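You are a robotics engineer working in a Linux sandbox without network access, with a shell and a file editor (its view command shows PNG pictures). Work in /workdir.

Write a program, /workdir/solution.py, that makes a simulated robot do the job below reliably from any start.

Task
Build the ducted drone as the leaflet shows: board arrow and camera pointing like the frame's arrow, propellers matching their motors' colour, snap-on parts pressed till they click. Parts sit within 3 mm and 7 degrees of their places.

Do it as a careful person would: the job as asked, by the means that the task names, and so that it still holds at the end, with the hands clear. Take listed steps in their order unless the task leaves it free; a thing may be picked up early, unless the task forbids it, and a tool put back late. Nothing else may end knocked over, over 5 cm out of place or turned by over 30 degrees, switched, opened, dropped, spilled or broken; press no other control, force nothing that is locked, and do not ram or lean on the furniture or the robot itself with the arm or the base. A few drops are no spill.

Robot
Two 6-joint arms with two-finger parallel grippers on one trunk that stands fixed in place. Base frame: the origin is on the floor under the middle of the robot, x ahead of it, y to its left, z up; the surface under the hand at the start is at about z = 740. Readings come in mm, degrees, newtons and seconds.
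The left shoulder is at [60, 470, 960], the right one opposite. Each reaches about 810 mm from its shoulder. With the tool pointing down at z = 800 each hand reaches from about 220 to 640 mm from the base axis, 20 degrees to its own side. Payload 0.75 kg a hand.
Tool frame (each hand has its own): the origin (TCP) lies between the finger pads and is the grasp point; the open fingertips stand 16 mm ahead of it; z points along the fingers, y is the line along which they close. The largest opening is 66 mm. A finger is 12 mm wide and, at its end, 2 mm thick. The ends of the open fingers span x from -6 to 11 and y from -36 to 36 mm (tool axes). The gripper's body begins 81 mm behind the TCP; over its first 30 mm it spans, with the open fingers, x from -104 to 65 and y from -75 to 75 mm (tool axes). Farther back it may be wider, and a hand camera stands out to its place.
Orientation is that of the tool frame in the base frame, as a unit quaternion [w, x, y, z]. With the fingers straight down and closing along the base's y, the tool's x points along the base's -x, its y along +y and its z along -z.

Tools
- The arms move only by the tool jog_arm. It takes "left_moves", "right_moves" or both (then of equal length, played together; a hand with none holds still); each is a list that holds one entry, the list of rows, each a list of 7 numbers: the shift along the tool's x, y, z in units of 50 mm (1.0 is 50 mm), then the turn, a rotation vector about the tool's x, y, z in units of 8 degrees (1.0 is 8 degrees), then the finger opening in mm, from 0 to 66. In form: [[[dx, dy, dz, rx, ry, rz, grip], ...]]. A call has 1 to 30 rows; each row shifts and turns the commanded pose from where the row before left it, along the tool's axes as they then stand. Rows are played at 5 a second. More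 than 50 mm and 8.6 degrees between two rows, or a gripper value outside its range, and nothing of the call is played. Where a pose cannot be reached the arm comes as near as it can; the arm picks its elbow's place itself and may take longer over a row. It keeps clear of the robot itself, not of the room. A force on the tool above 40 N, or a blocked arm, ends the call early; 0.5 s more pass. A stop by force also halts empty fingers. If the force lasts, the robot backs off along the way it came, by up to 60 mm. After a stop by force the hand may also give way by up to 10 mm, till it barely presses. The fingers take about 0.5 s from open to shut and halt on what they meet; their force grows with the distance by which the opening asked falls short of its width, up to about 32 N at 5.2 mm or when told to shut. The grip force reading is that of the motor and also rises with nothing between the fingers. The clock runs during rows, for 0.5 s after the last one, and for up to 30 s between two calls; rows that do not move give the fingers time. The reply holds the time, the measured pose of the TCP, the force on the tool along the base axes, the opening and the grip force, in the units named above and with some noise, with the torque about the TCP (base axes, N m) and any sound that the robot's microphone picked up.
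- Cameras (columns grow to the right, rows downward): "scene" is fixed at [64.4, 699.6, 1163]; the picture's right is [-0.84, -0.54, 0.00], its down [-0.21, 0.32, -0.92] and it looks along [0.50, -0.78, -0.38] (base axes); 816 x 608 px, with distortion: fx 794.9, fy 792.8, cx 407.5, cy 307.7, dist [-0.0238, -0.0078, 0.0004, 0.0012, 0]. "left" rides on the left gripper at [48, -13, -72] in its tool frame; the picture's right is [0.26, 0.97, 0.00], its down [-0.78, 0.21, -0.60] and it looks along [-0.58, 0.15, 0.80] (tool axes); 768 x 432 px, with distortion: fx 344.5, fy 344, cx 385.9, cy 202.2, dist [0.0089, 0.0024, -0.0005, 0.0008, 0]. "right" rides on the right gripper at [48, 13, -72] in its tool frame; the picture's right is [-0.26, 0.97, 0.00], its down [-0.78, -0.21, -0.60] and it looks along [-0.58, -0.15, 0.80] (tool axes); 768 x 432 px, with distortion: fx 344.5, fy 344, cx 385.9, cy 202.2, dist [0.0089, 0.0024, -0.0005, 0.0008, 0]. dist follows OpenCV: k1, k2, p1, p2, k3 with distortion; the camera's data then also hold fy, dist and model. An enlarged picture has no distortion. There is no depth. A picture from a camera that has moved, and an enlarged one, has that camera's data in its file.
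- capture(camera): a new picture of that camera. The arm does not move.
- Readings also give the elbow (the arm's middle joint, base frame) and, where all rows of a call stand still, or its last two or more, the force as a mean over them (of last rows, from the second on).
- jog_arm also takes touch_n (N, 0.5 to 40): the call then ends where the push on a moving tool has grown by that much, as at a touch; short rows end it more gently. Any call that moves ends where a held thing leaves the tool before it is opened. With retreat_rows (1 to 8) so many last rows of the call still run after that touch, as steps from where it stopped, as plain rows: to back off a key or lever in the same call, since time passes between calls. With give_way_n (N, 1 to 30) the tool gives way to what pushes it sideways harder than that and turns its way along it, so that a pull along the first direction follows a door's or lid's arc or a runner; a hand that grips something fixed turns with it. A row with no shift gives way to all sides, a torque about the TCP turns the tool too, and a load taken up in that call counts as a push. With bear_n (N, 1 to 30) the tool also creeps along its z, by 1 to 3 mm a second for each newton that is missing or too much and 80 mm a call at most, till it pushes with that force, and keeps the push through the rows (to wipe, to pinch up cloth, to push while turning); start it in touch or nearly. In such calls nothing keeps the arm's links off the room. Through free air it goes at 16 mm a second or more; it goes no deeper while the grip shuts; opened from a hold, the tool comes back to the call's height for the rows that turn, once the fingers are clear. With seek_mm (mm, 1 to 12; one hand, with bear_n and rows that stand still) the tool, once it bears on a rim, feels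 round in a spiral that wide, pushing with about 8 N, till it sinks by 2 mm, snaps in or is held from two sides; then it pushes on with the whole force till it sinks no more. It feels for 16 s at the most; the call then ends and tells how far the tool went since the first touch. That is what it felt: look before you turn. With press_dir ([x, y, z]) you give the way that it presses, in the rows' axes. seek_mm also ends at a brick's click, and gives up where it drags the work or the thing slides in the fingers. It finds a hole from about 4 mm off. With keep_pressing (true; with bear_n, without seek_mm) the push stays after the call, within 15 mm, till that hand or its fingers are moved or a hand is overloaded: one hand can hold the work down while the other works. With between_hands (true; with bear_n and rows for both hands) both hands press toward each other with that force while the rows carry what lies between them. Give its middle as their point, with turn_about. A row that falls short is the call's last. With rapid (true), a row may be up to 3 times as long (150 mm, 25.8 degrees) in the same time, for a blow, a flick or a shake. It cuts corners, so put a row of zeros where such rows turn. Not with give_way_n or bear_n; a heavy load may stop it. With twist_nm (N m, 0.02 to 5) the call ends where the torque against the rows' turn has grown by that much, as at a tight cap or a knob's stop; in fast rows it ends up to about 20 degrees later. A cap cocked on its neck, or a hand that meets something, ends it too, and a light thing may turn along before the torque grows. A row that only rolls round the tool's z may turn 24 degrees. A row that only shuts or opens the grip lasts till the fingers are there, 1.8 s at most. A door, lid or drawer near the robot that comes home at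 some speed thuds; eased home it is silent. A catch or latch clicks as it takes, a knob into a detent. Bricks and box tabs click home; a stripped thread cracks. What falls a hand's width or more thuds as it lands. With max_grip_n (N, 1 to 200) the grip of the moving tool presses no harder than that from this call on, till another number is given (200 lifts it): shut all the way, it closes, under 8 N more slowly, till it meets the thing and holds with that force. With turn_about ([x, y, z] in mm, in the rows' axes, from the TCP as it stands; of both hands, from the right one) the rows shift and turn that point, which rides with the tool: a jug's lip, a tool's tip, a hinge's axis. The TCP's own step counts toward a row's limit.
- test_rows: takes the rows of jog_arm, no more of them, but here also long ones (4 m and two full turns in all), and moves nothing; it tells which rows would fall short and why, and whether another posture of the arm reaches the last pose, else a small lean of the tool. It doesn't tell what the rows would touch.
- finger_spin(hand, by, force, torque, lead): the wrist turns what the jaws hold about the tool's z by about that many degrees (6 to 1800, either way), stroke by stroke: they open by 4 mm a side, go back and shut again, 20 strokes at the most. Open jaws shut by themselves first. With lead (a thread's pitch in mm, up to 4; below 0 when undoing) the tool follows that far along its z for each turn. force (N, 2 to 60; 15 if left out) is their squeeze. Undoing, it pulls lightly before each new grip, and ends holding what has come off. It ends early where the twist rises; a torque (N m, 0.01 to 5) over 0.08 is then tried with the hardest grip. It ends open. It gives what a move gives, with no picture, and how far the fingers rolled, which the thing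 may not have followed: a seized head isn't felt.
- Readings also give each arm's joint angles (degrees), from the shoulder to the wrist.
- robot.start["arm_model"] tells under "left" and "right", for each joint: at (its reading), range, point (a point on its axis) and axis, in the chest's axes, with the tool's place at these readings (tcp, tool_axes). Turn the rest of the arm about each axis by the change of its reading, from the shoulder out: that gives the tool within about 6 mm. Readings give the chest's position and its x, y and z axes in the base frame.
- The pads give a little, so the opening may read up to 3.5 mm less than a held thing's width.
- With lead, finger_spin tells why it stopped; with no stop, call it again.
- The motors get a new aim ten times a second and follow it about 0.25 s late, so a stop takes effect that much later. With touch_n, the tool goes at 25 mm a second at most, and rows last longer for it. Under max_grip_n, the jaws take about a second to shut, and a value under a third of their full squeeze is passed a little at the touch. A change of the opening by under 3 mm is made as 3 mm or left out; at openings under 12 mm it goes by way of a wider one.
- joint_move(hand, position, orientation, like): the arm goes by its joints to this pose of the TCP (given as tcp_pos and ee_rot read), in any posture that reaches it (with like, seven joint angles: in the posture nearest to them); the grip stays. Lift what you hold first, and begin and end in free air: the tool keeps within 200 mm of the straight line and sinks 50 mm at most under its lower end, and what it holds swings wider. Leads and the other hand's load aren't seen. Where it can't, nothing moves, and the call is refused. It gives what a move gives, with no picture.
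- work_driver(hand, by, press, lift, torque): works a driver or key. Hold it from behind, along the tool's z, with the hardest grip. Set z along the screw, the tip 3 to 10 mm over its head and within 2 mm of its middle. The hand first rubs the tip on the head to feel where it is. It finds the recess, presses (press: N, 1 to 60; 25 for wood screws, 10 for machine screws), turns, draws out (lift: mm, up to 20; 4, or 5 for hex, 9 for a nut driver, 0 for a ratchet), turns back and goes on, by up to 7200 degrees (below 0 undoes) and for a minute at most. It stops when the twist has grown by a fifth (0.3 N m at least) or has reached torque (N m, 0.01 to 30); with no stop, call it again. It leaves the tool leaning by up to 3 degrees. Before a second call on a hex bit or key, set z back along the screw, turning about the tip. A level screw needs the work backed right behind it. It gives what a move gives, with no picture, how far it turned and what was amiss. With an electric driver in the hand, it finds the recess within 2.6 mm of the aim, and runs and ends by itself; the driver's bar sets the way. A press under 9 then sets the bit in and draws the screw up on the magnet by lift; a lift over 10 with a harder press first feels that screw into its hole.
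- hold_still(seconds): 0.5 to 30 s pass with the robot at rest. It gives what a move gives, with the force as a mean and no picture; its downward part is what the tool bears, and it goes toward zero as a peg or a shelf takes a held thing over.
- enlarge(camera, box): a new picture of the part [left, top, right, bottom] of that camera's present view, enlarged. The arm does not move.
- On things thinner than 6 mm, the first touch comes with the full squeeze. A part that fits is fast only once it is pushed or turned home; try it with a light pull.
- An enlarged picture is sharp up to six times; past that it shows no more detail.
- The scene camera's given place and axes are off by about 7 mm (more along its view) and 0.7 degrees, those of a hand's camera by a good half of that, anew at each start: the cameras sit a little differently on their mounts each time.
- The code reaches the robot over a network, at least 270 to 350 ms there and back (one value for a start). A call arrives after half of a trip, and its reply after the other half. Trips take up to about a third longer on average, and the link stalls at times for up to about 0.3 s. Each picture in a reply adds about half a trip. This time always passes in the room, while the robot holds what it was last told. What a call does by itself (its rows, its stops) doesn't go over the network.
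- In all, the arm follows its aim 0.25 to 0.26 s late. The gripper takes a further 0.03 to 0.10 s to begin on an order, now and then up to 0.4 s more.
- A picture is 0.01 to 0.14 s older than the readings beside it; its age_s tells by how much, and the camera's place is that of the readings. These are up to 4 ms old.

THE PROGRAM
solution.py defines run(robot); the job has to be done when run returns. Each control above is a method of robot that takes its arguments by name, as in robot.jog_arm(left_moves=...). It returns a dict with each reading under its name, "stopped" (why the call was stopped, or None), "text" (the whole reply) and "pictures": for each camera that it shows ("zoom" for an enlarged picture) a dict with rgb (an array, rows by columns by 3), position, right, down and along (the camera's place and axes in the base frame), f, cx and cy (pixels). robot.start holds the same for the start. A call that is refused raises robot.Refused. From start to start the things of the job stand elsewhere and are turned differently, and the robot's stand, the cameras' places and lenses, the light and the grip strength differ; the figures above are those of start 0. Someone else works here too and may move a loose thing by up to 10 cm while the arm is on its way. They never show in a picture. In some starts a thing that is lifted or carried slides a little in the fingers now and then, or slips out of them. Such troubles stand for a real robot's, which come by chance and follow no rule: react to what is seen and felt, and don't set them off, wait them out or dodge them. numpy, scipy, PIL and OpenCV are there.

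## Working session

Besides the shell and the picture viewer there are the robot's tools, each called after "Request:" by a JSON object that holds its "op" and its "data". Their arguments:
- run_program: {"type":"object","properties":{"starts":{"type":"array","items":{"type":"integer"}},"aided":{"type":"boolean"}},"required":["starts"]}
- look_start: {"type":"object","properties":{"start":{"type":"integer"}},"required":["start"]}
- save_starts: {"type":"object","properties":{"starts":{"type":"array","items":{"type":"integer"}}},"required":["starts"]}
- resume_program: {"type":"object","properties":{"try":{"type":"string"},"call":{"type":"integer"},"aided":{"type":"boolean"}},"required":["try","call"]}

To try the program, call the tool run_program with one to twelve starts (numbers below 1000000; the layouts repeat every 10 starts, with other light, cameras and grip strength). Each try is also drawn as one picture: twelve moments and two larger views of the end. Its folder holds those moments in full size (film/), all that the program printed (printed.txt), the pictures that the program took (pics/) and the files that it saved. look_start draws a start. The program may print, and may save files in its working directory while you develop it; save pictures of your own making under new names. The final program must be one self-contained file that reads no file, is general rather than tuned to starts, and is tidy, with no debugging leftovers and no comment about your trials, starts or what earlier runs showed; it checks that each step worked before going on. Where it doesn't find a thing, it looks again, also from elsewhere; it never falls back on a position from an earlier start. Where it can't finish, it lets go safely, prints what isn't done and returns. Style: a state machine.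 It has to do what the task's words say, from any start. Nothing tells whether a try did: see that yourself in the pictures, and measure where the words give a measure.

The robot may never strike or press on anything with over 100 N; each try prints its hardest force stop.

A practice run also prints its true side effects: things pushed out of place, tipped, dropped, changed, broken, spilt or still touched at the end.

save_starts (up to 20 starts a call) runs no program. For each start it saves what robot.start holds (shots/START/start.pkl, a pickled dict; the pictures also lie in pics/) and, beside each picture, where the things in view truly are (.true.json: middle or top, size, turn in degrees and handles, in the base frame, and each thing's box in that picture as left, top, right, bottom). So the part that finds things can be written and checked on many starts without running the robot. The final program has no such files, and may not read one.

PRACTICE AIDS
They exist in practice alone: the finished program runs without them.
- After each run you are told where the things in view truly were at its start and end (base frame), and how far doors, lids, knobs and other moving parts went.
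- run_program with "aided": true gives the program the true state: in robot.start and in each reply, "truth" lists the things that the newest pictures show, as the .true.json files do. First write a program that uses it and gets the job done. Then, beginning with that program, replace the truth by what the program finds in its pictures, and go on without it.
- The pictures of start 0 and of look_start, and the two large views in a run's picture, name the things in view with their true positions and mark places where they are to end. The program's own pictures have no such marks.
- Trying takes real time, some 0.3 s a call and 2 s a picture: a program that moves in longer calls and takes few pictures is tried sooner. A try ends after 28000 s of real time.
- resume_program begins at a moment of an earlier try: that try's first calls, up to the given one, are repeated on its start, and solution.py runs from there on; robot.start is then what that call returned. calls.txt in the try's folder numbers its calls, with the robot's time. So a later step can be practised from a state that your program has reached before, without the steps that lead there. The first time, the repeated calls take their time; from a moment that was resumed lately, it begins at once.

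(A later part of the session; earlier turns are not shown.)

```bash
cd /workdir; cat src/g_parts.py src/h_hand.py src/j_plan.py
```

```text
# ---------------------------------------------------------------- the parts and how to hold them

FINGERTIPS = np.array([3.65, 0.0, 16.0])  # the middle of the fingers' ends in the tool's axes
TIP_HALF_WIDTH = 5.0
LEANS = (0, 8, 15, 22, 28, 33, 38, 42)  # degrees


class Grip:
    """The tool's pose in a part's axes, and the part's pose in the tool once the fingers have shut."""

    def __init__(self, tool, width, opening, cost, fitting=False, held=None):
        self.tool, self.width, self.opening, self.cost, self.fitting = tool, width, opening, cost, fitting
        self.held = inverse(tool) if held is None else held


def pinches(height, width, yaws, cost=0.0, fitting=False, leans=LEANS, room=12):
    """Grips across a part's middle with the fingers' lowest corner at a height, upright or leaning either way."""
    grips = []
    for yaw in yaws:
        for lean in sorted({sign * lean for lean in leans for sign in (-1, 1)}):
            side = 1 if lean >= 0 else -1
            corner = FINGERTIPS + (side * TIP_HALF_WIDTH, 0, 0)
            place = pose((-side * TIP_HALF_WIDTH * max(0, 1 - abs(lean) / 35), 0, height),
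                         turn(-SIDEWAYS * lean * DEG) @ DOWN)
            tool = level(0, 0, 0, yaw * DEG) @ place @ pose(-corner)
            grips.append(Grip(tool, width, width + room, cost, fitting and lean == 0))
    return grips


def wall_grips():
    """Grips of a duct's wall from above. Leaning fingers tip the duct up about that wall as they shut."""
    grips = []
    for yaw in range(0, 360, 15):
        for side in (-1, 1):
            wall = level(0, 0, 0, yaw * DEG) @ pose((0, -side * 41.8, 19), DOWN)
            behind = pose(6 * UP - FINGERTIPS)
            for lean in LEANS[:6]:
                tool = wall @ pose(rotation=turn((-side * lean * DEG, 0, 0))) @ behind
                grips.append(Grip(tool, 1.6, 20, 2 + (lean / 15) ** 2, held=inverse(wall @ behind)))
    return grips


def all_round(site, width, depths, cost=6.0, room=12):
    """Grips along the y axis of a pose on a part, from every side, with the fingertips so far past its origin."""
    return [Grip(site @ pose(rotation=turn(SIDEWAYS * pitch * DEG)) @ flip @ pose(depth * UP - FINGERTIPS),
                 width, min(width + room, OPEN), cost - 0.2 * depth)
            for pitch in np.arange(0, 360, 7.5) for flip in (np.eye(4), FLIP) for depth in depths]


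def sites(x, y, z, yaws):
    """Poses at a point of a part that is turned through some angles, each with a level y axis."""
    return [level(0, 0, 0, yaw * DEG) @ pose((x, y, z)) for yaw in yaws]


def upright_site(x, z):
    return pose((x, 0, z), aligning(SIDEWAYS, UP))


def frame_grips():
    grips = pinches(-1.2, 47.5, (0, 180)) + pinches(4.8, 37.7, (90, 270), cost=1)
    for (x, y), _ in MOTORS:
        grips += all_round(level(x, y, 16, np.arctan2(y, x) + np.pi / 2), 17.2, (3,), cost=12)
    return grips


def board_grips():
    grips = pinches(3.2, 16.2, (0, 180), fitting=True) + all_round(pose((0, 0, 8)), 16.2, (1, 3))
    return grips + [grip for site in sites(0, 0, 1, (0, 90)) for grip in all_round(site, 34, (2, 5), cost=7)]


def canopy_grips():
    grips = pinches(11, 43, (0, 180), fitting=True, room=16) + all_round(pose((0, 0, 13)), 43, (-6, 0, 4))
    return grips + all_round(level(5.8, 0, 12.7, np.pi / 2), 54.3, (0, 3), cost=8)


def duct_grips():
    grips = pinches(2.2, 27.1, (0, 90, 180, 270), fitting=True, leans=(0,), room=10) + wall_grips()
    walls = sites(0, 41.8, 20, range(0, 360, 20)) + sites(0, 41.8, 6, range(0, 360, 30))
    return grips + [grip for site in walls for grip in all_round(site, 3, (0, 4), room=16)]


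def propeller_grips():
    grips = pinches(5.3, 12.9, (90, 270), fitting=True) + pinches(5.3, 12.9, (72, 108, 252, 288), cost=0.7)
    grips += pinches(6.3, 12.9, range(0, 360, 15), cost=4, leans=LEANS[2:])
    grips += [grip for site in sites(0, 0, 10, range(0, 180, 15)) for grip in all_round(site, 12.9, (0, 2))]
    grips += [grip for site in sites(0, 0, 5, (60, 90, 120)) for grip in all_round(site, 12.9, (1, 3), cost=7)]
    return grips + all_round(upright_site(0, 8), 16, (2,), cost=9)


def battery_grips():
    grips = pinches(7.5, 18.5, (0, 180), fitting=True) + all_round(level(0, 0, 9, np.pi / 2), 57.7, (0, 3))
    for x in (0, -18, 18):
        for site in (pose((x, 0, 9)), upright_site(x, 9)):
            grips += all_round(site, 18.3, (-2, 2), cost=6 + abs(x) / 9)
    return grips


def antenna_grips():
    grips = pinches(32.5, 16, range(0, 360, 15), fitting=True, room=18)
    for z, width, cost in ((38, 16, 6), (6, 14, 8)):
        for site in sites(0, 0, z, range(0, 180, 15)):
            grips += all_round(site, width, (1.5, 3.5), cost, room=14)
    return grips + all_round(upright_site(0, 22.8), 45.5, (2,), cost=12)


class Kind:
    """A sort of part. It looks the same every period degrees and shows its paint at about paint_height.

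    Let go with a lean of up to steady degrees, it comes to stand.
    """

    def __init__(self, name, shape, count, period, paint, paint_height, grips, steady, feet=0.0, lookalikes=()):
        self.name, self.shape, self.count, self.period = name, shape, count, period * DEG
        self.paint, self.paint_height, self.grips, self.steady = paint, paint_height, grips, steady * DEG
        self.feet, self.lookalikes, self.cloud = feet, lookalikes, shape.cloud(1.5)
        self.radius, self.top = norm(shape.points[:, :2]).max(), shape.points[:, 2].max()
        self.size, self.middle = max(self.radius, self.top / 2), UP * self.top / 2

    def standing(self, x, y, yaw):
        return level(x, y, TABLE + self.feet, yaw)

    def resting(self, x, y, rotation):
        """Its pose where it touches the table in an attitude."""
        return pose((x, y, TABLE + self.feet - (self.shape.points @ rotation[2]).min()), rotation)

    def alike(self, A, B, within=4.0):
        """Whether two poses of it come to much the same."""
        step = inverse(A) @ B
        swing = abs(wrap(yaw_of(step), self.period)) if self.period and self is not DUCT else 0
        return norm(carry(step, self.middle) - self.middle) < within and max(lean_of(step), swing) < 15 * DEG

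    def yaws(self, stride):
        """Turns about its own axis that move its rim by about stride mm from one to the next."""
        count = round(self.period / min(30 * DEG, stride / self.radius))
        return np.linspace(0, self.period, max(1, count), endpoint=False)

    def attitudes(self):
        """Rotations in which it might lie after a fall. The wide frame cannot tip far."""
        leans = [0, 15] if self.radius > 80 else np.linspace(0, 180, 9 if self.period else 13)
        return [turn(UP * bearing) @ turn(SIDEWAYS * lean * DEG) @ turn(UP * (yaw - bearing))
                for lean in leans for yaw in self.yaws(14)
                for bearing in np.linspace(0, 2 * np.pi, max(1, round(2 * max(len(leans) - 2, 7) * np.sin(lean * DEG))), False)]


FRAME = Kind("frame", frame_shape(), 1, 360, "black", 5, frame_grips(), 30, feet=3.0, lookalikes=(90, 180, 270))
BOARD = Kind("flight board", board_shape(), 1, 360, "blue", 5, board_grips(), 35, lookalikes=(90, 180, 270))
CANOPY = Kind("canopy", canopy_shape(), 1, 360, "yellow", 18, canopy_grips(), 28, lookalikes=(180,))
DUCT = Kind("duct", duct_shape(), 4, 90, "white", 24, duct_grips(), 40)
PROPELLERS = {colour: Kind(colour + " propeller", propeller_shape(colour), 2, 180, colour, 5, propeller_grips(), 15)
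              for colour in ("orange", "green")}
BATTERY = Kind("battery", battery_shape(), 1, 180, "black", 12, battery_grips(), 22)
ANTENNA = Kind("antenna", antenna_shape(), 1, 0, "red", 39, antenna_grips(), 0)
KINDS = [FRAME, DUCT, BOARD, CANOPY, BATTERY, *PROPELLERS.values(), ANTENNA]


class Seat:
    """A place on the frame. Its part is free above engage mm, and is held with the tool turned by tool_yaw."""

    def __init__(self, step, kind, x, y, z, engage, tool_yaw=180):
        self.step, self.kind, self.place, self.engage, self.tool_yaw = step, kind, pose((x, y, z)), engage, tool_yaw * DEG
        self.grips = [grip for grip in kind.grips if grip.fitting and abs(self.swing(grip.tool)[1]) < 0.01]
        self.part, self.clicked, self.presses = None, False, 0

    def swing(self, tool):
        """For a tool's pose in the part's axes: the turn of the part on its seat, and what that leaves of tool_yaw."""
        wanted = wrap(self.tool_yaw - yaw_of(tool @ pose(rotation=DOWN)))
        rest = wrap(wanted, self.kind.period) if self.kind.period else 0.0
        return wanted - rest, rest

    def miss(self, T):
        """How far a pose on the frame is from this place: sideways and upward in mm, and turned in degrees."""
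        swing = yaw_of(T) - wrap(yaw_of(T), self.kind.period) if self.kind.period else yaw_of(T)
        step = gap(T, self.place @ level(0, 0, 0, swing))
        return norm(step[:2]), step[2], norm(step[3:]) / DEG

    def holds(self, T):
        aside, above, angle = self.miss(T)
        return aside < 2.2 and above < 2.2 and angle < 5

    def take(self, part, frame):
        yaw = yaw_of(inverse(frame.pose()) @ part.pose())
        self.part = part
        part.attach(frame, self.place @ level(0, 0, 0, yaw), spread(0.1, 0.3))


def leaflet():
    """The seats in the order of the leaflet's steps."""
    return [Seat(2, BOARD, 0, 0, 10, 6.5), Seat(3, CANOPY, 0, 0, 4, 8),
            *[Seat(4, DUCT, x, y, 4, 17) for (x, y), _ in MOTORS],
            *[Seat(5, PROPELLERS[colour], x, y, 21, 8, 90) for (x, y), colour in MOTORS],
            Seat(6, BATTERY, 0, 0, 28, 5), Seat(7, ANTENNA, -49, 0, 4, 9.5)]


class Part:
    """A part whose pose is believed relative to its holder: the table (None), a hand or the frame."""

    def __init__(self, kind, belief):
        self.kind, self.belief, self.holder, self.anchor, self.standing = kind, belief, None, np.eye(4), False
        self.oriented, self.last_place, self.fallen, self.failed_grips = not kind.lookalikes, None, False, []

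    def attach(self, holder, anchor, covariance):
        self.holder, self.anchor, self.standing = holder, anchor, False
        self.belief.reset(self, covariance)

    def stand(self, T, shift=25, angle=10):
        """Put the part upright on the table under a pose, with this much doubt about its place and turn."""
        self.attach(None, self.kind.standing(T[0, 3], T[1, 3], yaw_of(T)),
                    spread((shift, shift, 0.3), (0.15, 0.15, angle)))
        self.standing = True

    def doubt(self, shift, angle):
        """Allow for the part's having moved by about so many mm and degrees, in the ways that it can."""
        if self.standing:
            self.belief.loosen(self, spread((shift, shift, 0), (0, 0, angle)))
        elif isinstance(self.holder, Arm):
            self.belief.loosen(self, spread((shift, shift / 8, shift), (angle / 3, angle, angle / 3)))
        else:
            self.belief.loosen(self, spread((shift, shift, shift / 2), (angle / 2, angle / 2, angle)))

    def local(self):
        return nudged(self.anchor, self.belief[self])

    def pose(self):
        return self.local() if self.holder is None else self.holder.pose() @ self.local()

    def place(self):
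        return self.pose()[:3, 3]

    def middle(self):
        return carry(self.pose(), self.kind.middle)
# ---------------------------------------------------------------- the hands

FINGERS = {side: finger_shape(side) for side in (-1, 1)}
KNUCKLES = {side: knuckle_shape(side) for side in (-1, 1)}
FINGER_CLOUDS = {side: FINGERS[side].cloud(3.5) for side in (-1, 1)}
KNUCKLE_CLOUDS = {side: KNUCKLES[side].cloud(9) for side in (-1, 1)}
GRIPPER_CLOUD = gripper_shape().cloud(9)
PLAY = spread(0.25, 0.08)  # what the joints' offsets leave unexplained of the tool's pose


def spread_apart(clouds, opening):
    return np.concatenate([clouds[side] + side * opening / 2 * SIDEWAYS for side in (-1, 1)])


def finger_gap(points, opening):
    """How near points in the tool's axes come to the fingers' ends."""
    folded = np.c_[points[:, 0], np.abs(points[:, 1]) - opening / 2, points[:, 2]]
    return FINGERS[1].outside(folded[points[:, 2] > -30]).min(initial=99.0)


class Hand(Arm):
    """An arm with its camera. It learns from its pictures where the tool truly is."""

    def __init__(self, robot, side, belief):
        super().__init__(robot, side)
        self.belief, self.gains = belief, np.ones(3)
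        self.lens = View(robot.start["pictures"][side])
        self.mount, self.last_seen_from = inverse(self.read) @ self.lens.read, self.read
        belief.reset((self, "joints"), np.diag((np.array([0.8, 0.5, 0.5, 2, 2, 2]) * DEG) ** 2))
        belief.reset((self, "play"), PLAY)
        belief.reset((self, "mount"), spread(4, 0.4))

    def pose(self):
        return nudged(self.forward(self.joints + self.belief[self, "joints"]), self.belief[self, "play"])

    def camera_in_tool(self):
        return nudged(self.mount, self.belief[self, "mount"])

    def camera(self):
        return self.pose() @ self.camera_in_tool()

    def reading_for(self, T):
        """What the readings say when the tool truly stands at T."""
        return self.forward(self.solve(T) - self.belief[self, "joints"])

    def reaches(self, T, margin=0.0):
        return self.comfortable(self.solve(T) - self.belief[self, "joints"], margin)

    def fingers(self, shapes):
        return [(shapes[side], pose(side * self.width / 2 * SIDEWAYS)) for side in (-1, 1)]

    def fingers_in_view(self):
        tool = inverse(self.camera_in_tool())
        return [(shape, tool @ T) for shape, T in self.fingers(FINGERS) + self.fingers(KNUCKLES)]

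    def picture(self, points=None, border=6.0):
        """A picture of everything, or enlarged round some points with a border in mm."""
        size = np.array([self.lens.width, self.lens.height])
        low, high = np.zeros(2), size
        if points is not None:
            seen = carry(inverse(self.camera()), points)
            pixels = np.clip(self.lens.project(seen), 0, size)
            wanted = np.ptp(pixels, axis=0) + 2 * border * self.lens.f / max(seen[:, 2].mean(), 50)
            half = size / 2 * np.clip((wanted / size).max(), 0.22, 1)
            middle = np.clip((pixels.min(0) + pixels.max(0)) / 2, half, size - half)
            low, high = middle - half, middle + half
        reply = self.robot.enlarge(camera=self.side, box=np.r_[low, high].round().astype(int).tolist())
        self.listen(reply)
        view = View(reply["pictures"]["zoom"], self.gains)
        self.take_reading(view.read @ inverse(self.mount))
        moved = gap(self.read, self.last_seen_from)
        keep = np.exp(-norm(moved[:3]) / 120 - norm(moved[3:]) / (45 * DEG) - 0.02)
        self.belief.loosen((self, "play"), PLAY * (1 - keep ** 2), keep)
        self.last_seen_from = self.read
        return view

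    def calibrate(self):
        """Find the white balance, and where the camera sits from how it sees the open fingers."""
        view = self.picture()
        gains = balance(view.rgb)
        view.rgb *= np.float32(gains)
        self.gains = self.gains * gains
        guess, slope, before = self.belief.predict(lambda: inverse(self.camera_in_tool()))
        before = before + spread(0.2, 0.12)
        found = guess
        for reaches in ((40, 24), (16, 8), (4,)):
            knuckles = [(shape, found @ T) for shape, T in self.fingers(KNUCKLES)]
            fit = Fit(view, self.fingers(FINGERS), guess, before, knuckles, view.read[2, :3], reaches, found)
            found = fit.pose
        if fit.quality > 0.6:
            self.belief.absorb(slope, gap(found, guess), before, fit.covariance)
        return fit.quality > 0.6
# ---------------------------------------------------------------- room, grips and places

ROBOT_FRONT = 205.0  # the robot's own stand ends here
CLUTTER = 22.0  # the gripper's bulk stays this far above the table, whatever may lie there
APPROACH = 42.0  # a grip is looked at, and approached, from this far back along the fingers
DRONE_RADIUS = 125.0
ROOMY = 5.0  # fingers that pass other things by so much pass them with ease
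STEEPEST = 53 * DEG  # the tool leans no farther


class Trouble(Exception):
    """A step did not go as planned."""


def checked(stop):
    if stop:
        raise Trouble(f"the arm was stopped: {stop}")


class Relief:
    """The heights of some things above the table in top view, widened by a margin."""

    def __init__(self, clouds, margin=4.0):
        self.heights = np.full(EXTENT, -50, np.float32)
        for cloud in clouds:
            np.maximum.at(self.heights, self.cells(cloud), cloud[:, 2] - TABLE)
        width = 2 * round(margin / CELL) + 1
        self.heights = cv2.dilate(self.heights, cv2.getStructuringElement(cv2.MORPH_ELLIPSE, (width, width)))

    @staticmethod
    def cells(points):
        index = np.clip(((points[:, :2] - CORNER) / CELL).round().astype(int), 0, np.array(EXTENT) - 1)
        return index[:, 0], index[:, 1]

    def clearance(self, points, floor=-50.0):
        return float((points[:, 2] - TABLE - np.maximum(self.heights[self.cells(points)], floor)).min())


def clouds(parts):
    return [carry(part.pose(), part.kind.cloud) for part in parts]


class Way:
    """The way down to a goal for a pose that rides on a tool (the probe).

    A joint that has to turn back first loses several mm to friction. So down to the entry height the way slants,
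    which keeps every joint sliding in one direction, and the steering only hurries them or holds them back.
    """

    def __init__(self, hand, goal, probe, up=UP, entry=0.0):
        self.hand, self.goal, self.probe, self.up, self.entry = hand, goal, probe, up, entry
        self.sides = turn(UP * hand.bearing(goal[:3, 3])).T[:2]
        outward = self.sides[0] @ up < -0.07 or hand.distance(goal[:3, 3]) > 560
        self.sides *= np.where([outward, self.sides[1] @ up < 0], -1, 1)[:, None]
        self.slant = np.maximum(np.array([0.25 if outward else 0.2, 0.1]) - self.sides @ up, 0) @ self.sides

    def at(self, far):
        return shifted(self.goal, far * self.up + max(far - self.entry, 0) * self.slant)

    def tool(self, far):
        return self.at(far) @ inverse(self.probe)

    def standing(self):
        """How far up the way the probe is, and the level shift that would put it on the way."""
        here = (self.hand.pose() @ self.probe)[:3, 3]
        far = (here[2] - self.goal[2, 3]) / self.up[2]
        return far, self.at(far)[:3, 3] - here

    def line_up(self, far):
        """Come afresh, from farther up, to a point of the way."""
        hand = self.hand
        command = nudged(hand.command @ self.probe, gap(self.at(far), hand.pose() @ self.probe)) @ inverse(self.probe)
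        behind = shifted(command, 18 * UP + np.array([7, 3.5]) @ self.sides)
        checked(hand.play(hand.route(hand.command, behind, 15) + [behind] + hand.route(behind, command, 5), 2))

    def glide(self, height, guided=-np.inf):
        """Go down in even steps to a height, or until something is met. Below the guided height, the parts steer.

        Gives how far up the way the probe has stayed, and how far beside it.
        """
        trail = []
        while True:
            far, aside = self.standing()
            trail.append(far)
            if far < height + 0.7 or len(trail) > 50 or (len(trail) > 4 and trail[-4] - far < 1):
                return far, norm(aside)
            step = (self.at(far - min(2, far - height + 0.3)) - self.at(far))[:3, 3] + 0.5 * aside * (far > guided)
            step -= np.maximum(self.sides @ step - 0.08, 0) @ self.sides
            checked(self.hand.play([shifted(self.hand.command, step)], 1))


def grasping(hand, place, grip):
    """The way of the fingers to a grip of a part that lies at a place."""
    return Way(hand, place, inverse(grip.tool), -(place @ grip.tool)[:3, 2])


class Room:
    """Answers whether a hand can work on one part among the others."""

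    def __init__(self, bench, part):
        group, _ = bench.group(part)
        self.part, self.floor = part, max(CLUTTER, part.kind.top + part.kind.feet) if part.standing else 2.0
        self.own = carry(inverse(part.pose()), np.concatenate(clouds(group)))
        others = clouds(other for other in bench.parts if other not in group)
        self.relief, self.points = Relief(others), np.concatenate([np.zeros((0, 3)), *others])

    def slack(self, hand, tool, grip, margin=1.0):
        """By how many mm the fingers pass the other parts on their way to this pose; below 0 if they cannot get there."""
        way = Way(hand, tool, np.eye(4), -tool[:3, 2])
        if not all(hand.reaches(T, margin) for T in (tool, way.at(APPROACH), shifted(tool, 60 * UP))):
            return -1.0
        bulk = np.concatenate([carry(way.at(far), GRIPPER_CLOUD) for far in (0, APPROACH)])
        knuckles = carry(tool, spread_apart(KNUCKLE_CLOUDS, grip.opening))
        if (bulk[:, 0].min() < ROBOT_FRONT + 5 * margin or self.relief.clearance(bulk, self.floor) < 3 + 3 * margin
                or self.relief.clearance(knuckles, 0) < 2 * margin
                or carry(tool, spread_apart(FINGER_CLOUDS, grip.opening))[:, 2].min() < TABLE + margin):
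            return -1.0
        near = self.points[norm(self.points - tool[:3, 3]) < 90]
        stages = [(0, grip.width), (0, (grip.width + grip.opening) / 2)] + [(far, grip.opening) for far in (0, 10, 22, 36)]
        return min(finger_gap(carry(inverse(way.at(far)), near), opening) for far, opening in stages)

    def allows(self, hand, tool, grip, margin=1.0):
        return self.slack(hand, tool, grip, margin) > 1.2 * margin - 0.3

    def suits(self, grip):
        """Whether the fingers get round the part itself and shut on nothing but the place meant."""
        return (finger_gap(carry(grip.held, self.own), grip.width + 2) > 0
                and all(finger_gap(carry(inverse(grip.tool), self.own) + far * UP, grip.opening) > 0.7 for far in (0, 8, 16)))

    def cost(self, hand, place, grip):
        """How awkward a grip is: to take, to stand the part up with, and for having failed before."""
        tool = place @ grip.tool
        if tool_lean(tool) > STEEPEST or not hand.reaches(tool, 1):
            return np.inf
        later = max(tool_lean(inverse(grip.held)) - self.part.kind.steady * (lean_of(place) > 5 * DEG), 0)
        failures = sum(norm(gap(grip.tool, other.tool) * [1, 1, 1, 25, 25, 25]) < 12 for other in self.part.failed_grips)
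        return (grip.cost + (tool_lean(tool) ** 2 + later ** 2) / (21 * DEG) ** 2 + 3 * failures
                + (hand.attitude(tool)[0] / (100 * DEG)) ** 2)

    def grips(self, hand, place, choice=None, least=0.9):
        """The grips of a choice that are open to a hand if the part lies at a place, the best first."""
        choice = choice or self.part.kind.grips
        queue = [(self.cost(hand, place, grip), number, False) for number, grip in enumerate(choice)]
        heapq.heapify(queue)
        while queue and queue[0][0] < np.inf:
            cost, number, measured = heapq.heappop(queue)
            grip = choice[number]
            if measured:
                yield grip
            elif self.suits(grip):
                slack = self.slack(hand, place @ grip.tool, grip)
                if slack > least:
                    heapq.heappush(queue, (cost + 1.5 * max(ROOMY - slack, 0), number, True))


def free_spots(parts, radius, keep_out=()):
    """Points of the table in front of the robot where a disc touches none of the parts and no (middle, radius)."""
    x, y = np.mgrid[290:561:10, -520:101:10].reshape(2, -1)
    spots = np.c_[x, y].astype(float)
    for middle, size in [(part.place(), part.kind.radius) for part in parts] + list(keep_out):
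        spots = spots[norm(spots - middle[:2]) > size + radius]
    return spots
```

```bash
cd /workdir; cat dev/x_log.py dev/x_drop.py dev/build.py dev/tune2.py dev/st.py dev/drops.py dev/brief.py; ls runs | tail -30
```

```text
# ---- development logging (not part of the final program)
import pickle, time, traceback, sys, os
np.set_printoptions(precision=2, suppress=True, linewidth=200)
_U=np.array([1,1,1,DEG,DEG,DEG]); _LOG=dict(n=0,calls=0,items=[],truth={},fits=[],moves=[])
DROPS=globals().get('DROPS',{})
_Fit=Fit
class Fit(_Fit):
    def __init__(s,view,members,guess,covariance,others,up,*a,**k):
        _Fit.__init__(s,view,members,guess,covariance,others,up,*a,**k);s.guess=guess;s.args=(members,covariance,others,up);_LOG['fits'].append(s)
def _draw(view,fit,label):
    im=np.clip(view.rgb,0,255).astype(np.uint8)[...,::-1].copy()
    if fit is not None and hasattr(fit,'outline'):
        for p,h in zip(fit.outline.pixels,fit.hits): cv2.circle(im,(int(p[0]*8),int(p[1]*8)),6,(0,255,0) if h>.35 else (255,0,255),-1,cv2.LINE_AA,3)
    cv2.putText(im,label,(4,18),0,.6,(0,255,255),2,cv2.LINE_AA);return im
_NAMES={id(k.shape):k.name for k in KINDS}
for _s in (-1,1): _NAMES[id(FINGERS[_s])]=('finger',_s);_NAMES[id(KNUCKLES[_s])]=('knuckle',_s)
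_track=Bench.track
def _t(s,hand,view,part,span=0.0,*a,**k):
    _LOG['fits']=[];ok=_track(s,hand,view,part,span,*a,**k);fs=_LOG['fits'];_LOG['n']+=1;n=_LOG['n']
    f=max(fs,key=lambda f:f.quality,default=None);where='hand' if part.holder is hand else 'table' if part.holder is None else 'on'
    lab=f"{n} c{_LOG['calls']} {hand.side[0]} {part.kind.name} {where} {'ok' if ok else 'FAIL'} "+'/'.join(f'{g.quality:.2f}' for g in fs)
    if f is not None:
        st=gap(f.pose,f.guess);R=hand.camera()[:3,:3];C=R@f.covariance[:3,:3]@R.T
        print(f"  [{lab}] n={f.count} span={span} step",R@st[:3],R@st[3:]/DEG,'sd',np.sqrt(np.diag(C)),f"m={st@np.linalg.solve(f.args[1],st):.0f}",*(('held',gap(part.local(),_JOB.errand.grip.held)/_U) if where=='hand' else ()))
        _LOG['items'].append(dict(n=n,call=view.call,gains=hand.gains,kind=part.kind.name,where=where,ok=ok,pose=f.pose,guess=f.guess,cov=f.args[1],up=f.args[3],q=f.quality,count=f.count,side=hand.side,
            members=[(_NAMES.get(id(a)),T) for a,T in f.args[0]],others=[(_NAMES.get(id(a)),T) for a,T in f.args[2]]))
    else: print(f"  [{lab}]")
    cv2.imwrite(f'v{n:03d}.jpg',_draw(view,f,lab),[cv2.IMWRITE_JPEG_QUALITY,88]);return ok
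Bench.track=_t
_pic=Hand.picture
def _p(s,*a,**k):
    v=_pic(s,*a,**k);v.call=_LOG['calls'];return v
Hand.picture=_p
_scan=scan
def _near(part,T):
    c=carry(T,part.kind.middle);key=part.kind.name.split()[-1]
    ts=[t for t in _LOG['truth'].values() if key in t['name'] and (key=='duct' or 'duct' not in t['name'].split())]
    t=min(ts,key=lambda t:norm(c-t['centre']),default=None)
    return f"at {c.round()} lean {lean_of(T)/DEG:.0f}"+(f" | truth {t['centre']} tilt {t['tilt']}" if t else '')
_try=Bench.try_pose
def _tp(s,hand,view,part,*a):
    _LOG['fits']=[];r=_try(s,hand,view,part,*a);_LOG.setdefault('trials',[]).append((r[0],r[1],_LOG['fits'][-1],view));return r
Bench.try_pose=_tp
def _report(name):
    g=getattr(Bench,name)
    def f(s,hand,part,x):
        _LOG['trials']=[];t0=time.process_time();_save(_JOB,f"state_{_LOG['calls']}_{name}.pkl");pickle.dump(x,open(f"arg_{_LOG['calls']}_{name}.pkl",'wb'));r=g(s,hand,part,x)
        for view in dict.fromkeys(t[3] for t in _LOG['trials']):
            ts=sorted([t for t in _LOG['trials'] if t[3] is view],key=lambda t:-t[0]);_LOG['n']+=1;q,T,fit,_=ts[0]
            lab=f"{_LOG['n']} c{view.call} {name} {part.kind.name} "+' '.join(f'{t[0]:.2f}/{lean_of(t[1])/DEG:.0f}' for t in ts[:5])
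            print(f"  HUNT [{lab}]",_near(part,T),f'cpu {time.process_time()-t0:.0f}');cv2.imwrite(f"v{_LOG['n']:03d}.jpg",_draw(view,fit,lab),[cv2.IMWRITE_JPEG_QUALITY,88])
        if name=='confirm': print('  HUNT ->',_near(part,part.pose()) if part in s.parts else 'rejected')
        return r
    setattr(Bench,name,f)
_report('suspect');_report('confirm')
_ex=Bench.examine
def _e(s,*a):
    _LOG['ex']=True;r=_ex(s,*a);_LOG['ex']=False;return r
Bench.examine=_e
_glide=Way.glide
def _g(w,height,**k):
    c=_LOG['calls'];tr=[];st=w.standing
    def s2():
        far,a=st();b=turn(-w.hand.bearing(w.goal[:3,3])*UP)@a;tr.append(f"{far:.1f}({b[0]:.1f},{b[1]:.1f})");return far,a
    w.standing=s2;r=_glide(w,height,**k)
    print(f"   glide to {height:.1f} c{c}:",' '.join(tr),'ang',gap(w.goal,w.hand.pose()@w.probe)[3:]/DEG);return r
Way.glide=_g
_bear=Arm.bear
def _b(s,force,probe):
    a=s.read;r=_bear(s,force,probe);Rm=turn(-UP*s.bearing(a[:3,3]))
    print(f"   bear c{_LOG['calls']} moved",Rm@gap(s.read,a)[:3],'F',Rm@np.array(s.reply.get(s.side+'_mean force') or s.reply[s.side+'_force']),s.width,s.sounds);return r
Arm.bear=_b
def _reg():
    R={k:v for k,v in globals().items() if isinstance(v,type) and v.__module__==Job.__module__}
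    for k in KINDS:
        R[k.name]=k
        for i,g in enumerate(k.grips): R[f'{k.name}/{i}']=g
    return R
def _save(job,path):
    ids={id(v):k for k,v in _reg().items()}
    class P(pickle.Pickler):
        def persistent_id(s,o): return 'robot' if isinstance(o,_R) else 'array' if isinstance(o,np.ndarray) and o.size>200000 else ids.get(id(o))
    P(open(path,'wb')).dump(job)
def _load(path,robot):
    R=dict(_reg(),robot=robot,array=None)
    class U(pickle.Unpickler):
        def persistent_load(s,k): return R[k]
        def find_class(s,m,n): return getattr(robot,'Refused',Trouble) if n.endswith('Refused') else globals()[n] if n in globals() and not m.startswith(('numpy','scipy')) else pickle.Unpickler.find_class(s,m,n)
    return U(open(path,'rb')).load()
class _R:
    def __init__(s,r): s.r=r;s.start=r.start;s.Refused=r.Refused
    def __getattr__(s,n):
        def f(**k):
            key=next((a for a in k if a.endswith('_moves')),None);left=_LOG.get('drop')
            if key and left is not None and _LOG['state'] in('carry','align','put_away') and k[key][0][0][6]==0:
                rows=k[key][0];_LOG['drop']-=sum(norm(r[:3])*50 for r in rows)
                if _LOG['drop']<0:
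                    i=int(np.searchsorted(np.cumsum([norm(r[:3])*50 for r in rows]),left));w=min(_JOB.active.width+9,66);_LOG['drop']=None
                    rows=rows[:i]+[r[:6]+[w] for r in (rows[i:i+2]+[[0]*7]*3)[:4]]
                    s.r.jog_arm(**{key:[rows[-30:]]});o=dict(s.r.jog_arm(**{key:[[[0]*7]*3]}));_LOG['calls']+=2;o['stopped']='INJECTED: the held thing left the tool'
                    print(f"  !c{_LOG['calls']} drop",_JOB.errand.part.kind.name,_JOB.errand.part.place().round());return o
            o=getattr(s.r,n)(**k);_LOG['calls']+=1
            if o.get('truth'): _LOG['truth']={(t['name'],tuple(t['centre'])):t for t in o['truth']}
            if n!='enlarge':
                ex=[l for l in o['text'].split('\n') if l.strip() and not l.strip().startswith(('t:','left_','right_','chest','stops so far','right joints','left joints'))]
                if ex or o['stopped']: print(f"  !c{_LOG['calls']}",o['stopped'],ex)
                _LOG['moves'].append((_LOG['calls'],n,k,{a:b for a,b in o.items() if a not in('pictures','truth','text')}))
            return o
        return f
def _wrap(name):
    g=getattr(Job,name)
    def f(s):
        e=s.errand;x='';_LOG['state']=name
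        if name=='grasp':
            _LOG['drop']=None
            if _RNG.random()<DROPS.get(e.part.kind.name.split()[-1],0) and _LOG.setdefault('drops',[]).count(e.part.kind.name.split()[-1])<(3 if e.part.kind.count>1 else 2):
                goal=(s.frame.pose()@e.seat.place if e.seat else e.spot)[:3,3];d=norm((goal-e.part.place())[:2])
                _LOG['drop']=_RNG.uniform(25,d+150+110*bool(e.seat));_LOG['drops'].append(e.part.kind.name.split()[-1])
        if name=='approach':
            t=e.part.pose()@e.grip.tool;r,l=e.hand.attitude(t)
            x=f"{e.hand.side} {e.part.kind.name} at {e.part.place()[:2]} roll {r/DEG:.0f} lean {norm(l)/DEG:.0f} cost {e.grip.cost:.1f} q {(e.hand.solve(t)/DEG).round()} -> {'seat' if e.seat else (e.spot[:2,3],round(lean_of(e.spot)/DEG))}"+(f" TUMBLED {lean_of(e.part.pose())/DEG:.0f} w {e.grip.width} slack {Room(s.bench,e.part).slack(e.hand,t,e.grip):.1f}" if not e.part.standing else '')
        if name=='choose' and not _LOG.get('shown'):
            _LOG['shown']=1;print([(p.kind.name[:6],*p.place()[:2].round().tolist(),round(yaw_of(p.pose())/DEG+90)) for p in s.bench.parts])
        if name in('choose','align','press','check','inspect','recover'): _save(s,f"state_{_LOG['calls']}.pkl")
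        print(f"{name.upper()} c{_LOG['calls']} t={s.right.reply['t']} cpu={time.process_time():.0f} {x}");return g(s)
    f.__name__=name;setattr(Job,name,f)
for _n in 'calibrate survey choose approach grasp carry set_down align press check finish recover inspect confirm orient put_away give_up'.split():
    if hasattr(Job,_n): _wrap(_n)
def run(robot):
    global _JOB,_RNG
    _RNG=np.random.default_rng(int(abs(robot.start['right_tcp_pos'][0]*10+robot.start['pictures']['scene']['position'][0]*100)))
    so=sys.stdout;sys.stdout=open('log.txt','w',buffering=1)
    try:
        if 'RESUME' in globals():
            _JOB=_load(RESUME[0],_R(robot));_LOG['calls']=int(RESUME[0].split('_')[-1][:-4]);_JOB.run(getattr(_JOB,RESUME[1]))
        else: _JOB=Job(_R(robot));_JOB.run()
    except Exception: traceback.print_exc(file=sys.stdout)
    for h in (_JOB.left,_JOB.right): print(h.side,_JOB.bench.belief[h,'joints']/DEG)
    sys.stdout.close();sys.stdout=so
    pickle.dump(dict(items=_LOG['items'],moves=_LOG['moves']),open('log.pkl','wb'))
    L=open('log.txt').read().split('\n');print('\n'.join(l[:160] for l in L if 'Setback' in l and 'INJ' not in l or 'is built' in l or 'No grip' in l or 'Not found' in l or 'Error' in l or 'Refused' in l or 'ot done' in l))
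DROPS=dict(frame=.2,board=.5,canopy=.5,duct=.3,propeller=.3,battery=.7,antenna=.6)
# build.py [dev-script ...]: writes solution.py from src (and appends dev scripts)
import sys,glob,os
up=os.environ.get('UPTO','z')
s='\n\n'.join(open(f).read().strip('\n')+'\n' for f in sorted(glob.glob('/workdir/src/*.py')) if os.path.basename(f)[0]<=up)
for f in sys.argv[1:]: s+='\n\n'+open(f).read()
compile(s,'solution.py','exec')
open('/workdir/solution.py','w').write(s);print(len(s.splitlines()),'lines')
# joint bundle adjustment of all model literals and seat heights on pipeline pictures
import sys,re;sys.path.insert(0,'dev')
from items import *
import lib
FN={'frame':'frame_shape','flight board':'board_shape','canopy':'canopy_shape','battery':'battery_shape','duct':'duct_shape','orange propeller':'propeller_shape','green propeller':'propeller_shape','antenna':'antenna_shape'}
NAME={id(k.shape):k.name for k in KINDS}
SEATS=leaflet()
def tune(its,reaches=(12,8,6,4,3),sig=1.0,write=True,fixed=()):
    src=open('src/c_models.py').read();toks=[];span={}
    for fn in dict.fromkeys(FN.values()):
        m=re.search(r'def %s\(.*?return s.done\(\)\n'%fn,src,re.S);i0=len(toks)
        if fn not in fixed: toks+=[(m.start()+t.start(),m.start()+t.end()) for t in re.finditer(r'(?<![\d.])\d+\.\d\d(?!\d)',m.group(0)) if t.group(0)!='0.05']
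        span[fn]=(m.start(),m.end(),i0,len(toks))
    zs=[f for f in span if f!='frame_shape'];nt=len(toks)
    x0=np.array([float(src[a:b]) for a,b in toks]+[next(s.place[2,3] for s in SEATS if FN[s.kind.name]==f) for f in zs]);x=x0.copy();n=len(x)
    def text(x,fmt,lo=0,hi=len(src)):
        o='';p=lo
        for (a,b),v in sorted(zip(toks,x)):
            if lo<=a<hi: o+=src[p:a]+fmt%v;p=b
        return o+src[p:hi]
    def build(x,name):
        g=dict(vars(lib));exec(text(x,'(%.6f)',*span[FN[name]][:2]),g);return g[FN[name]](*([name.split()[0]] if 'prop' in name else []))
    for it in its: it['view']=view_of(it);it['view'].rgb=it['view'].rgb.astype(np.float32)
    for reach in reaches:
        S={k:build(x,k) for k in FN};D={k:np.array([(build(x+.01*np.eye(n)[i],k).points-S[k].points)/.01 for i in range(*span[FN[k]][2:])]) for k in FN}
        for it in its:
            v,T=it['view'],it['pose'];mem=[]
            for j,(name,M) in enumerate(it['group']):
                if j: M=M.copy();M[2,3]=x[nt+zs.index(FN[name])]
                mem.append((name,M))
            o=Outline(v,[(S[k],T@M) for k,M in mem],it['others'],it['up'],3.0);it['o']=o
            it['pl'],it['me']=o.search(v,reach);it['loc']=carry(inverse(T),o.points);dl=np.zeros((n,len(o.points),3),np.float32)
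            for j,(name,M) in enumerate(mem):
                k=np.flatnonzero(o.body==j);e=S[name].edges[o.edge[k]];d=D[name];lo,hi=span[FN[name]][2:]
                if hi>lo: dl[lo:hi,k]=(d[:,e[:,0]]*(1-o.share[k,None])+d[:,e[:,1]]*o.share[k,None])@M[:3,:3].T
                if j: dl[nt+zs.index(FN[name]),k]=UP
            it['dl']=dl
        xs=x.copy()
        for width in np.geomspace(reach/1.5,max(reach/5,.8),5):
            S0=np.r_[[sig]*nt,[.02]*(n-nt)];H=np.diag(1/S0**2);b=(x0-x)/S0**2
            for it in its:
                v,T,o=it['view'],it['pose'],it['o']
                pts=carry(T,it['loc']+np.tensordot(x-xs,it['dl'],1))
                mv=((v.project(pts)-o.pixels)*o.across).sum(1);w,off=matches(it['pl'],it['me'],mv,width)
                J=o.jacobian(v,pts);A=np.einsum('pj,kpj->pk',J@T[:3,:3],it['dl']);B=np.c_[J,np.cross(pts-T[:3,3],J)];w=w/(2*width)**2*.3
                P=np.linalg.inv(it['cov']+spread(3,1));C=np.linalg.inv(B.T@(B*w[:,None])+P);E=A.T@(B*w[:,None]);g=B.T@(w*off)+P@gap(it['prior'],T)
                H+=A.T@(A*w[:,None])-E@C@E.T;b+=A.T@(w*off)-E@C@g;it['back']=C,E,g
                it['hits']=(it['me']*(np.abs(it['pl']-mv[:,None])<1.5)).max(1)
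            d=np.linalg.solve(H,b);x+=d
            for it in its: C,E,g=it['back'];it['pose']=nudged(it['pose'],C@(g-E.T@d))
    sd=np.sqrt(np.diag(np.linalg.inv(H)))
    for fn,(a,b,lo,hi) in span.items(): print(fn,' '.join(f'{x0[i]:.2f}>{x[i]:.2f}'+(f'({sd[i]:.1f})' if sd[i]>.2 else '') for i in range(lo,hi) if abs(x[i]-x0[i])>.08))
    print('seats',' '.join(f'{f[:-6]} {x0[nt+i]:.2f}>{x[nt+i]:.2f}({sd[nt+i]:.2f})' for i,f in enumerate(zs)))
    for k in FN:
        q=[(it['hits'].mean(),(it['pose'][:3,3]-it['prior'][:3,3])@it['up']) for it in its if it['group'][0][0]==k]
        if q: print(k,len(q),'q,dz',np.mean(q,0),'minq',np.min(q,0)[0].round(2))
    if write: open('src/c_models.py','w').write(text(x,'%.2f').replace('--',''))
def collect(runs,every=3):
    out=[]
    for run in runs:
        last=None;cnt={}
        for it in items([run],lambda it:True):
            names=[NAME[id(s)] for s,_ in it['members']];it['group']=list(zip(names,[T for _,T in it['members']]));it['prior']=it['guess']
            if it['kind']=='frame' and it['ok']: last=it
            if not it['ok'] or it['pose'][2,3]>260: continue
            if it['where']=='on':
                # the part just seated, together with the frame as just seen from the same place
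                if last is None or it['n']-last['n']>2: continue
                M=inverse(last['pose'])@it['pose'];seat=min((s for s in SEATS if s.kind.name==it['kind']),key=lambda s:norm(s.place[:2,3]-M[:2,3]))
                if norm(seat.place[:2,3]-M[:2,3])>2.2 or M[2,3]>seat.place[2,3]+4.5: continue
                it['group']=last['group']+[(it['kind'],seat.place@level(0,0,0,yaw_of(M)))];it['pose']=it['prior']=last['pose'];it['cov']=last['cov'];it['others']=last['others'][:4];out.append(it)
            else:
                cnt[it['kind']]=cnt.get(it['kind'],0)+1
                if cnt[it['kind']]%every==0 or it['kind'] in('flight board','canopy','battery','antenna'): out.append(it)
    return out
if __name__=='__main__':
    its=collect(sys.argv[1:]);print(len(its));tune(its)
    sel=[it for it in its if it['where']=='on'][2::3][:6];ims=[]
    for it in sel:
        class F: outline=it['o'];hits=it['hits']
        ims.append(draw(it['view'],[F]))
    montage(ims,'/tmp/a.png',2)
import sys;sys.path.insert(0,'dev')
import glob,os
src=''.join(open(f).read() for f in sorted(glob.glob('/workdir/src/*.py')))
exec(compile(src,'src','exec'));exec(open('/workdir/dev/x_log.py').read())
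import sys,re,glob
for run in sorted(sum((glob.glob(f'/workdir/runs/{a}*') for a in sys.argv[1:]),[])):
    print('==',run.split('/')[-1])
    for l in open(f'{run}/log.txt'):
        l=l.rstrip()
        if 'TUMBLED' in l: print('   ',re.sub(r' t=\S+ cpu=\S+| cost \S+ q \[.*?\]|array|APPROACH','',l))
        elif 'HUNT' in l: print('   ',re.sub(r'HUNT |propeller|\| truth','',l)[:150])
        elif ' drop ' in l or 'pop' in l or 'Not ' in l or 'No grip' in l or 'Error' in l: print(l[:120])
        elif 'Setback' in l and 'INJ' not in l: print(l[:110])
        elif l.startswith(('PUT_AWAY','GIVE')): print(l.split(' t=')[0])
import sys,re
for run in sys.argv[1:]:
    print('==',run)
    for l in open(f'/workdir/runs/{run}/log.txt'):
        l=l.rstrip()
        if l.startswith('APPROACH'): print(re.sub(r' t=\S+ cpu=\S+| cost \S+ q \[.*?\]','',l))
        elif re.search('votes|seated|rouble|Error|pop|thud|ot done',l): print(l[:150])
        elif l.startswith('  !') and 'snap' not in l: print(l[:130])
        elif l.startswith(('ALIGN','RECOVER')): print(l.split(' t=')[0])
        elif 'FAIL' in l and 'span=10' not in l: print(l[:70])
        elif 'ok' in l and ('span=16' in l or 'span=8' in l): print(re.sub(r' sd \[.*?\]','',l)[:170])
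010_start0
010_start1
011_start0
011_start1
012_start0
012_start1
013_start0
013_start1
014_start0
014_start1
014_start2
015_start0
015_start1
015_start2
016_start0
016_start1
016_start3
016_start4
017_start10
017_start11
017_start12
017_start13
017_start14
017_start15
017_start16
017_start17
018_start10
018_start14
018_start15
018_start16
```

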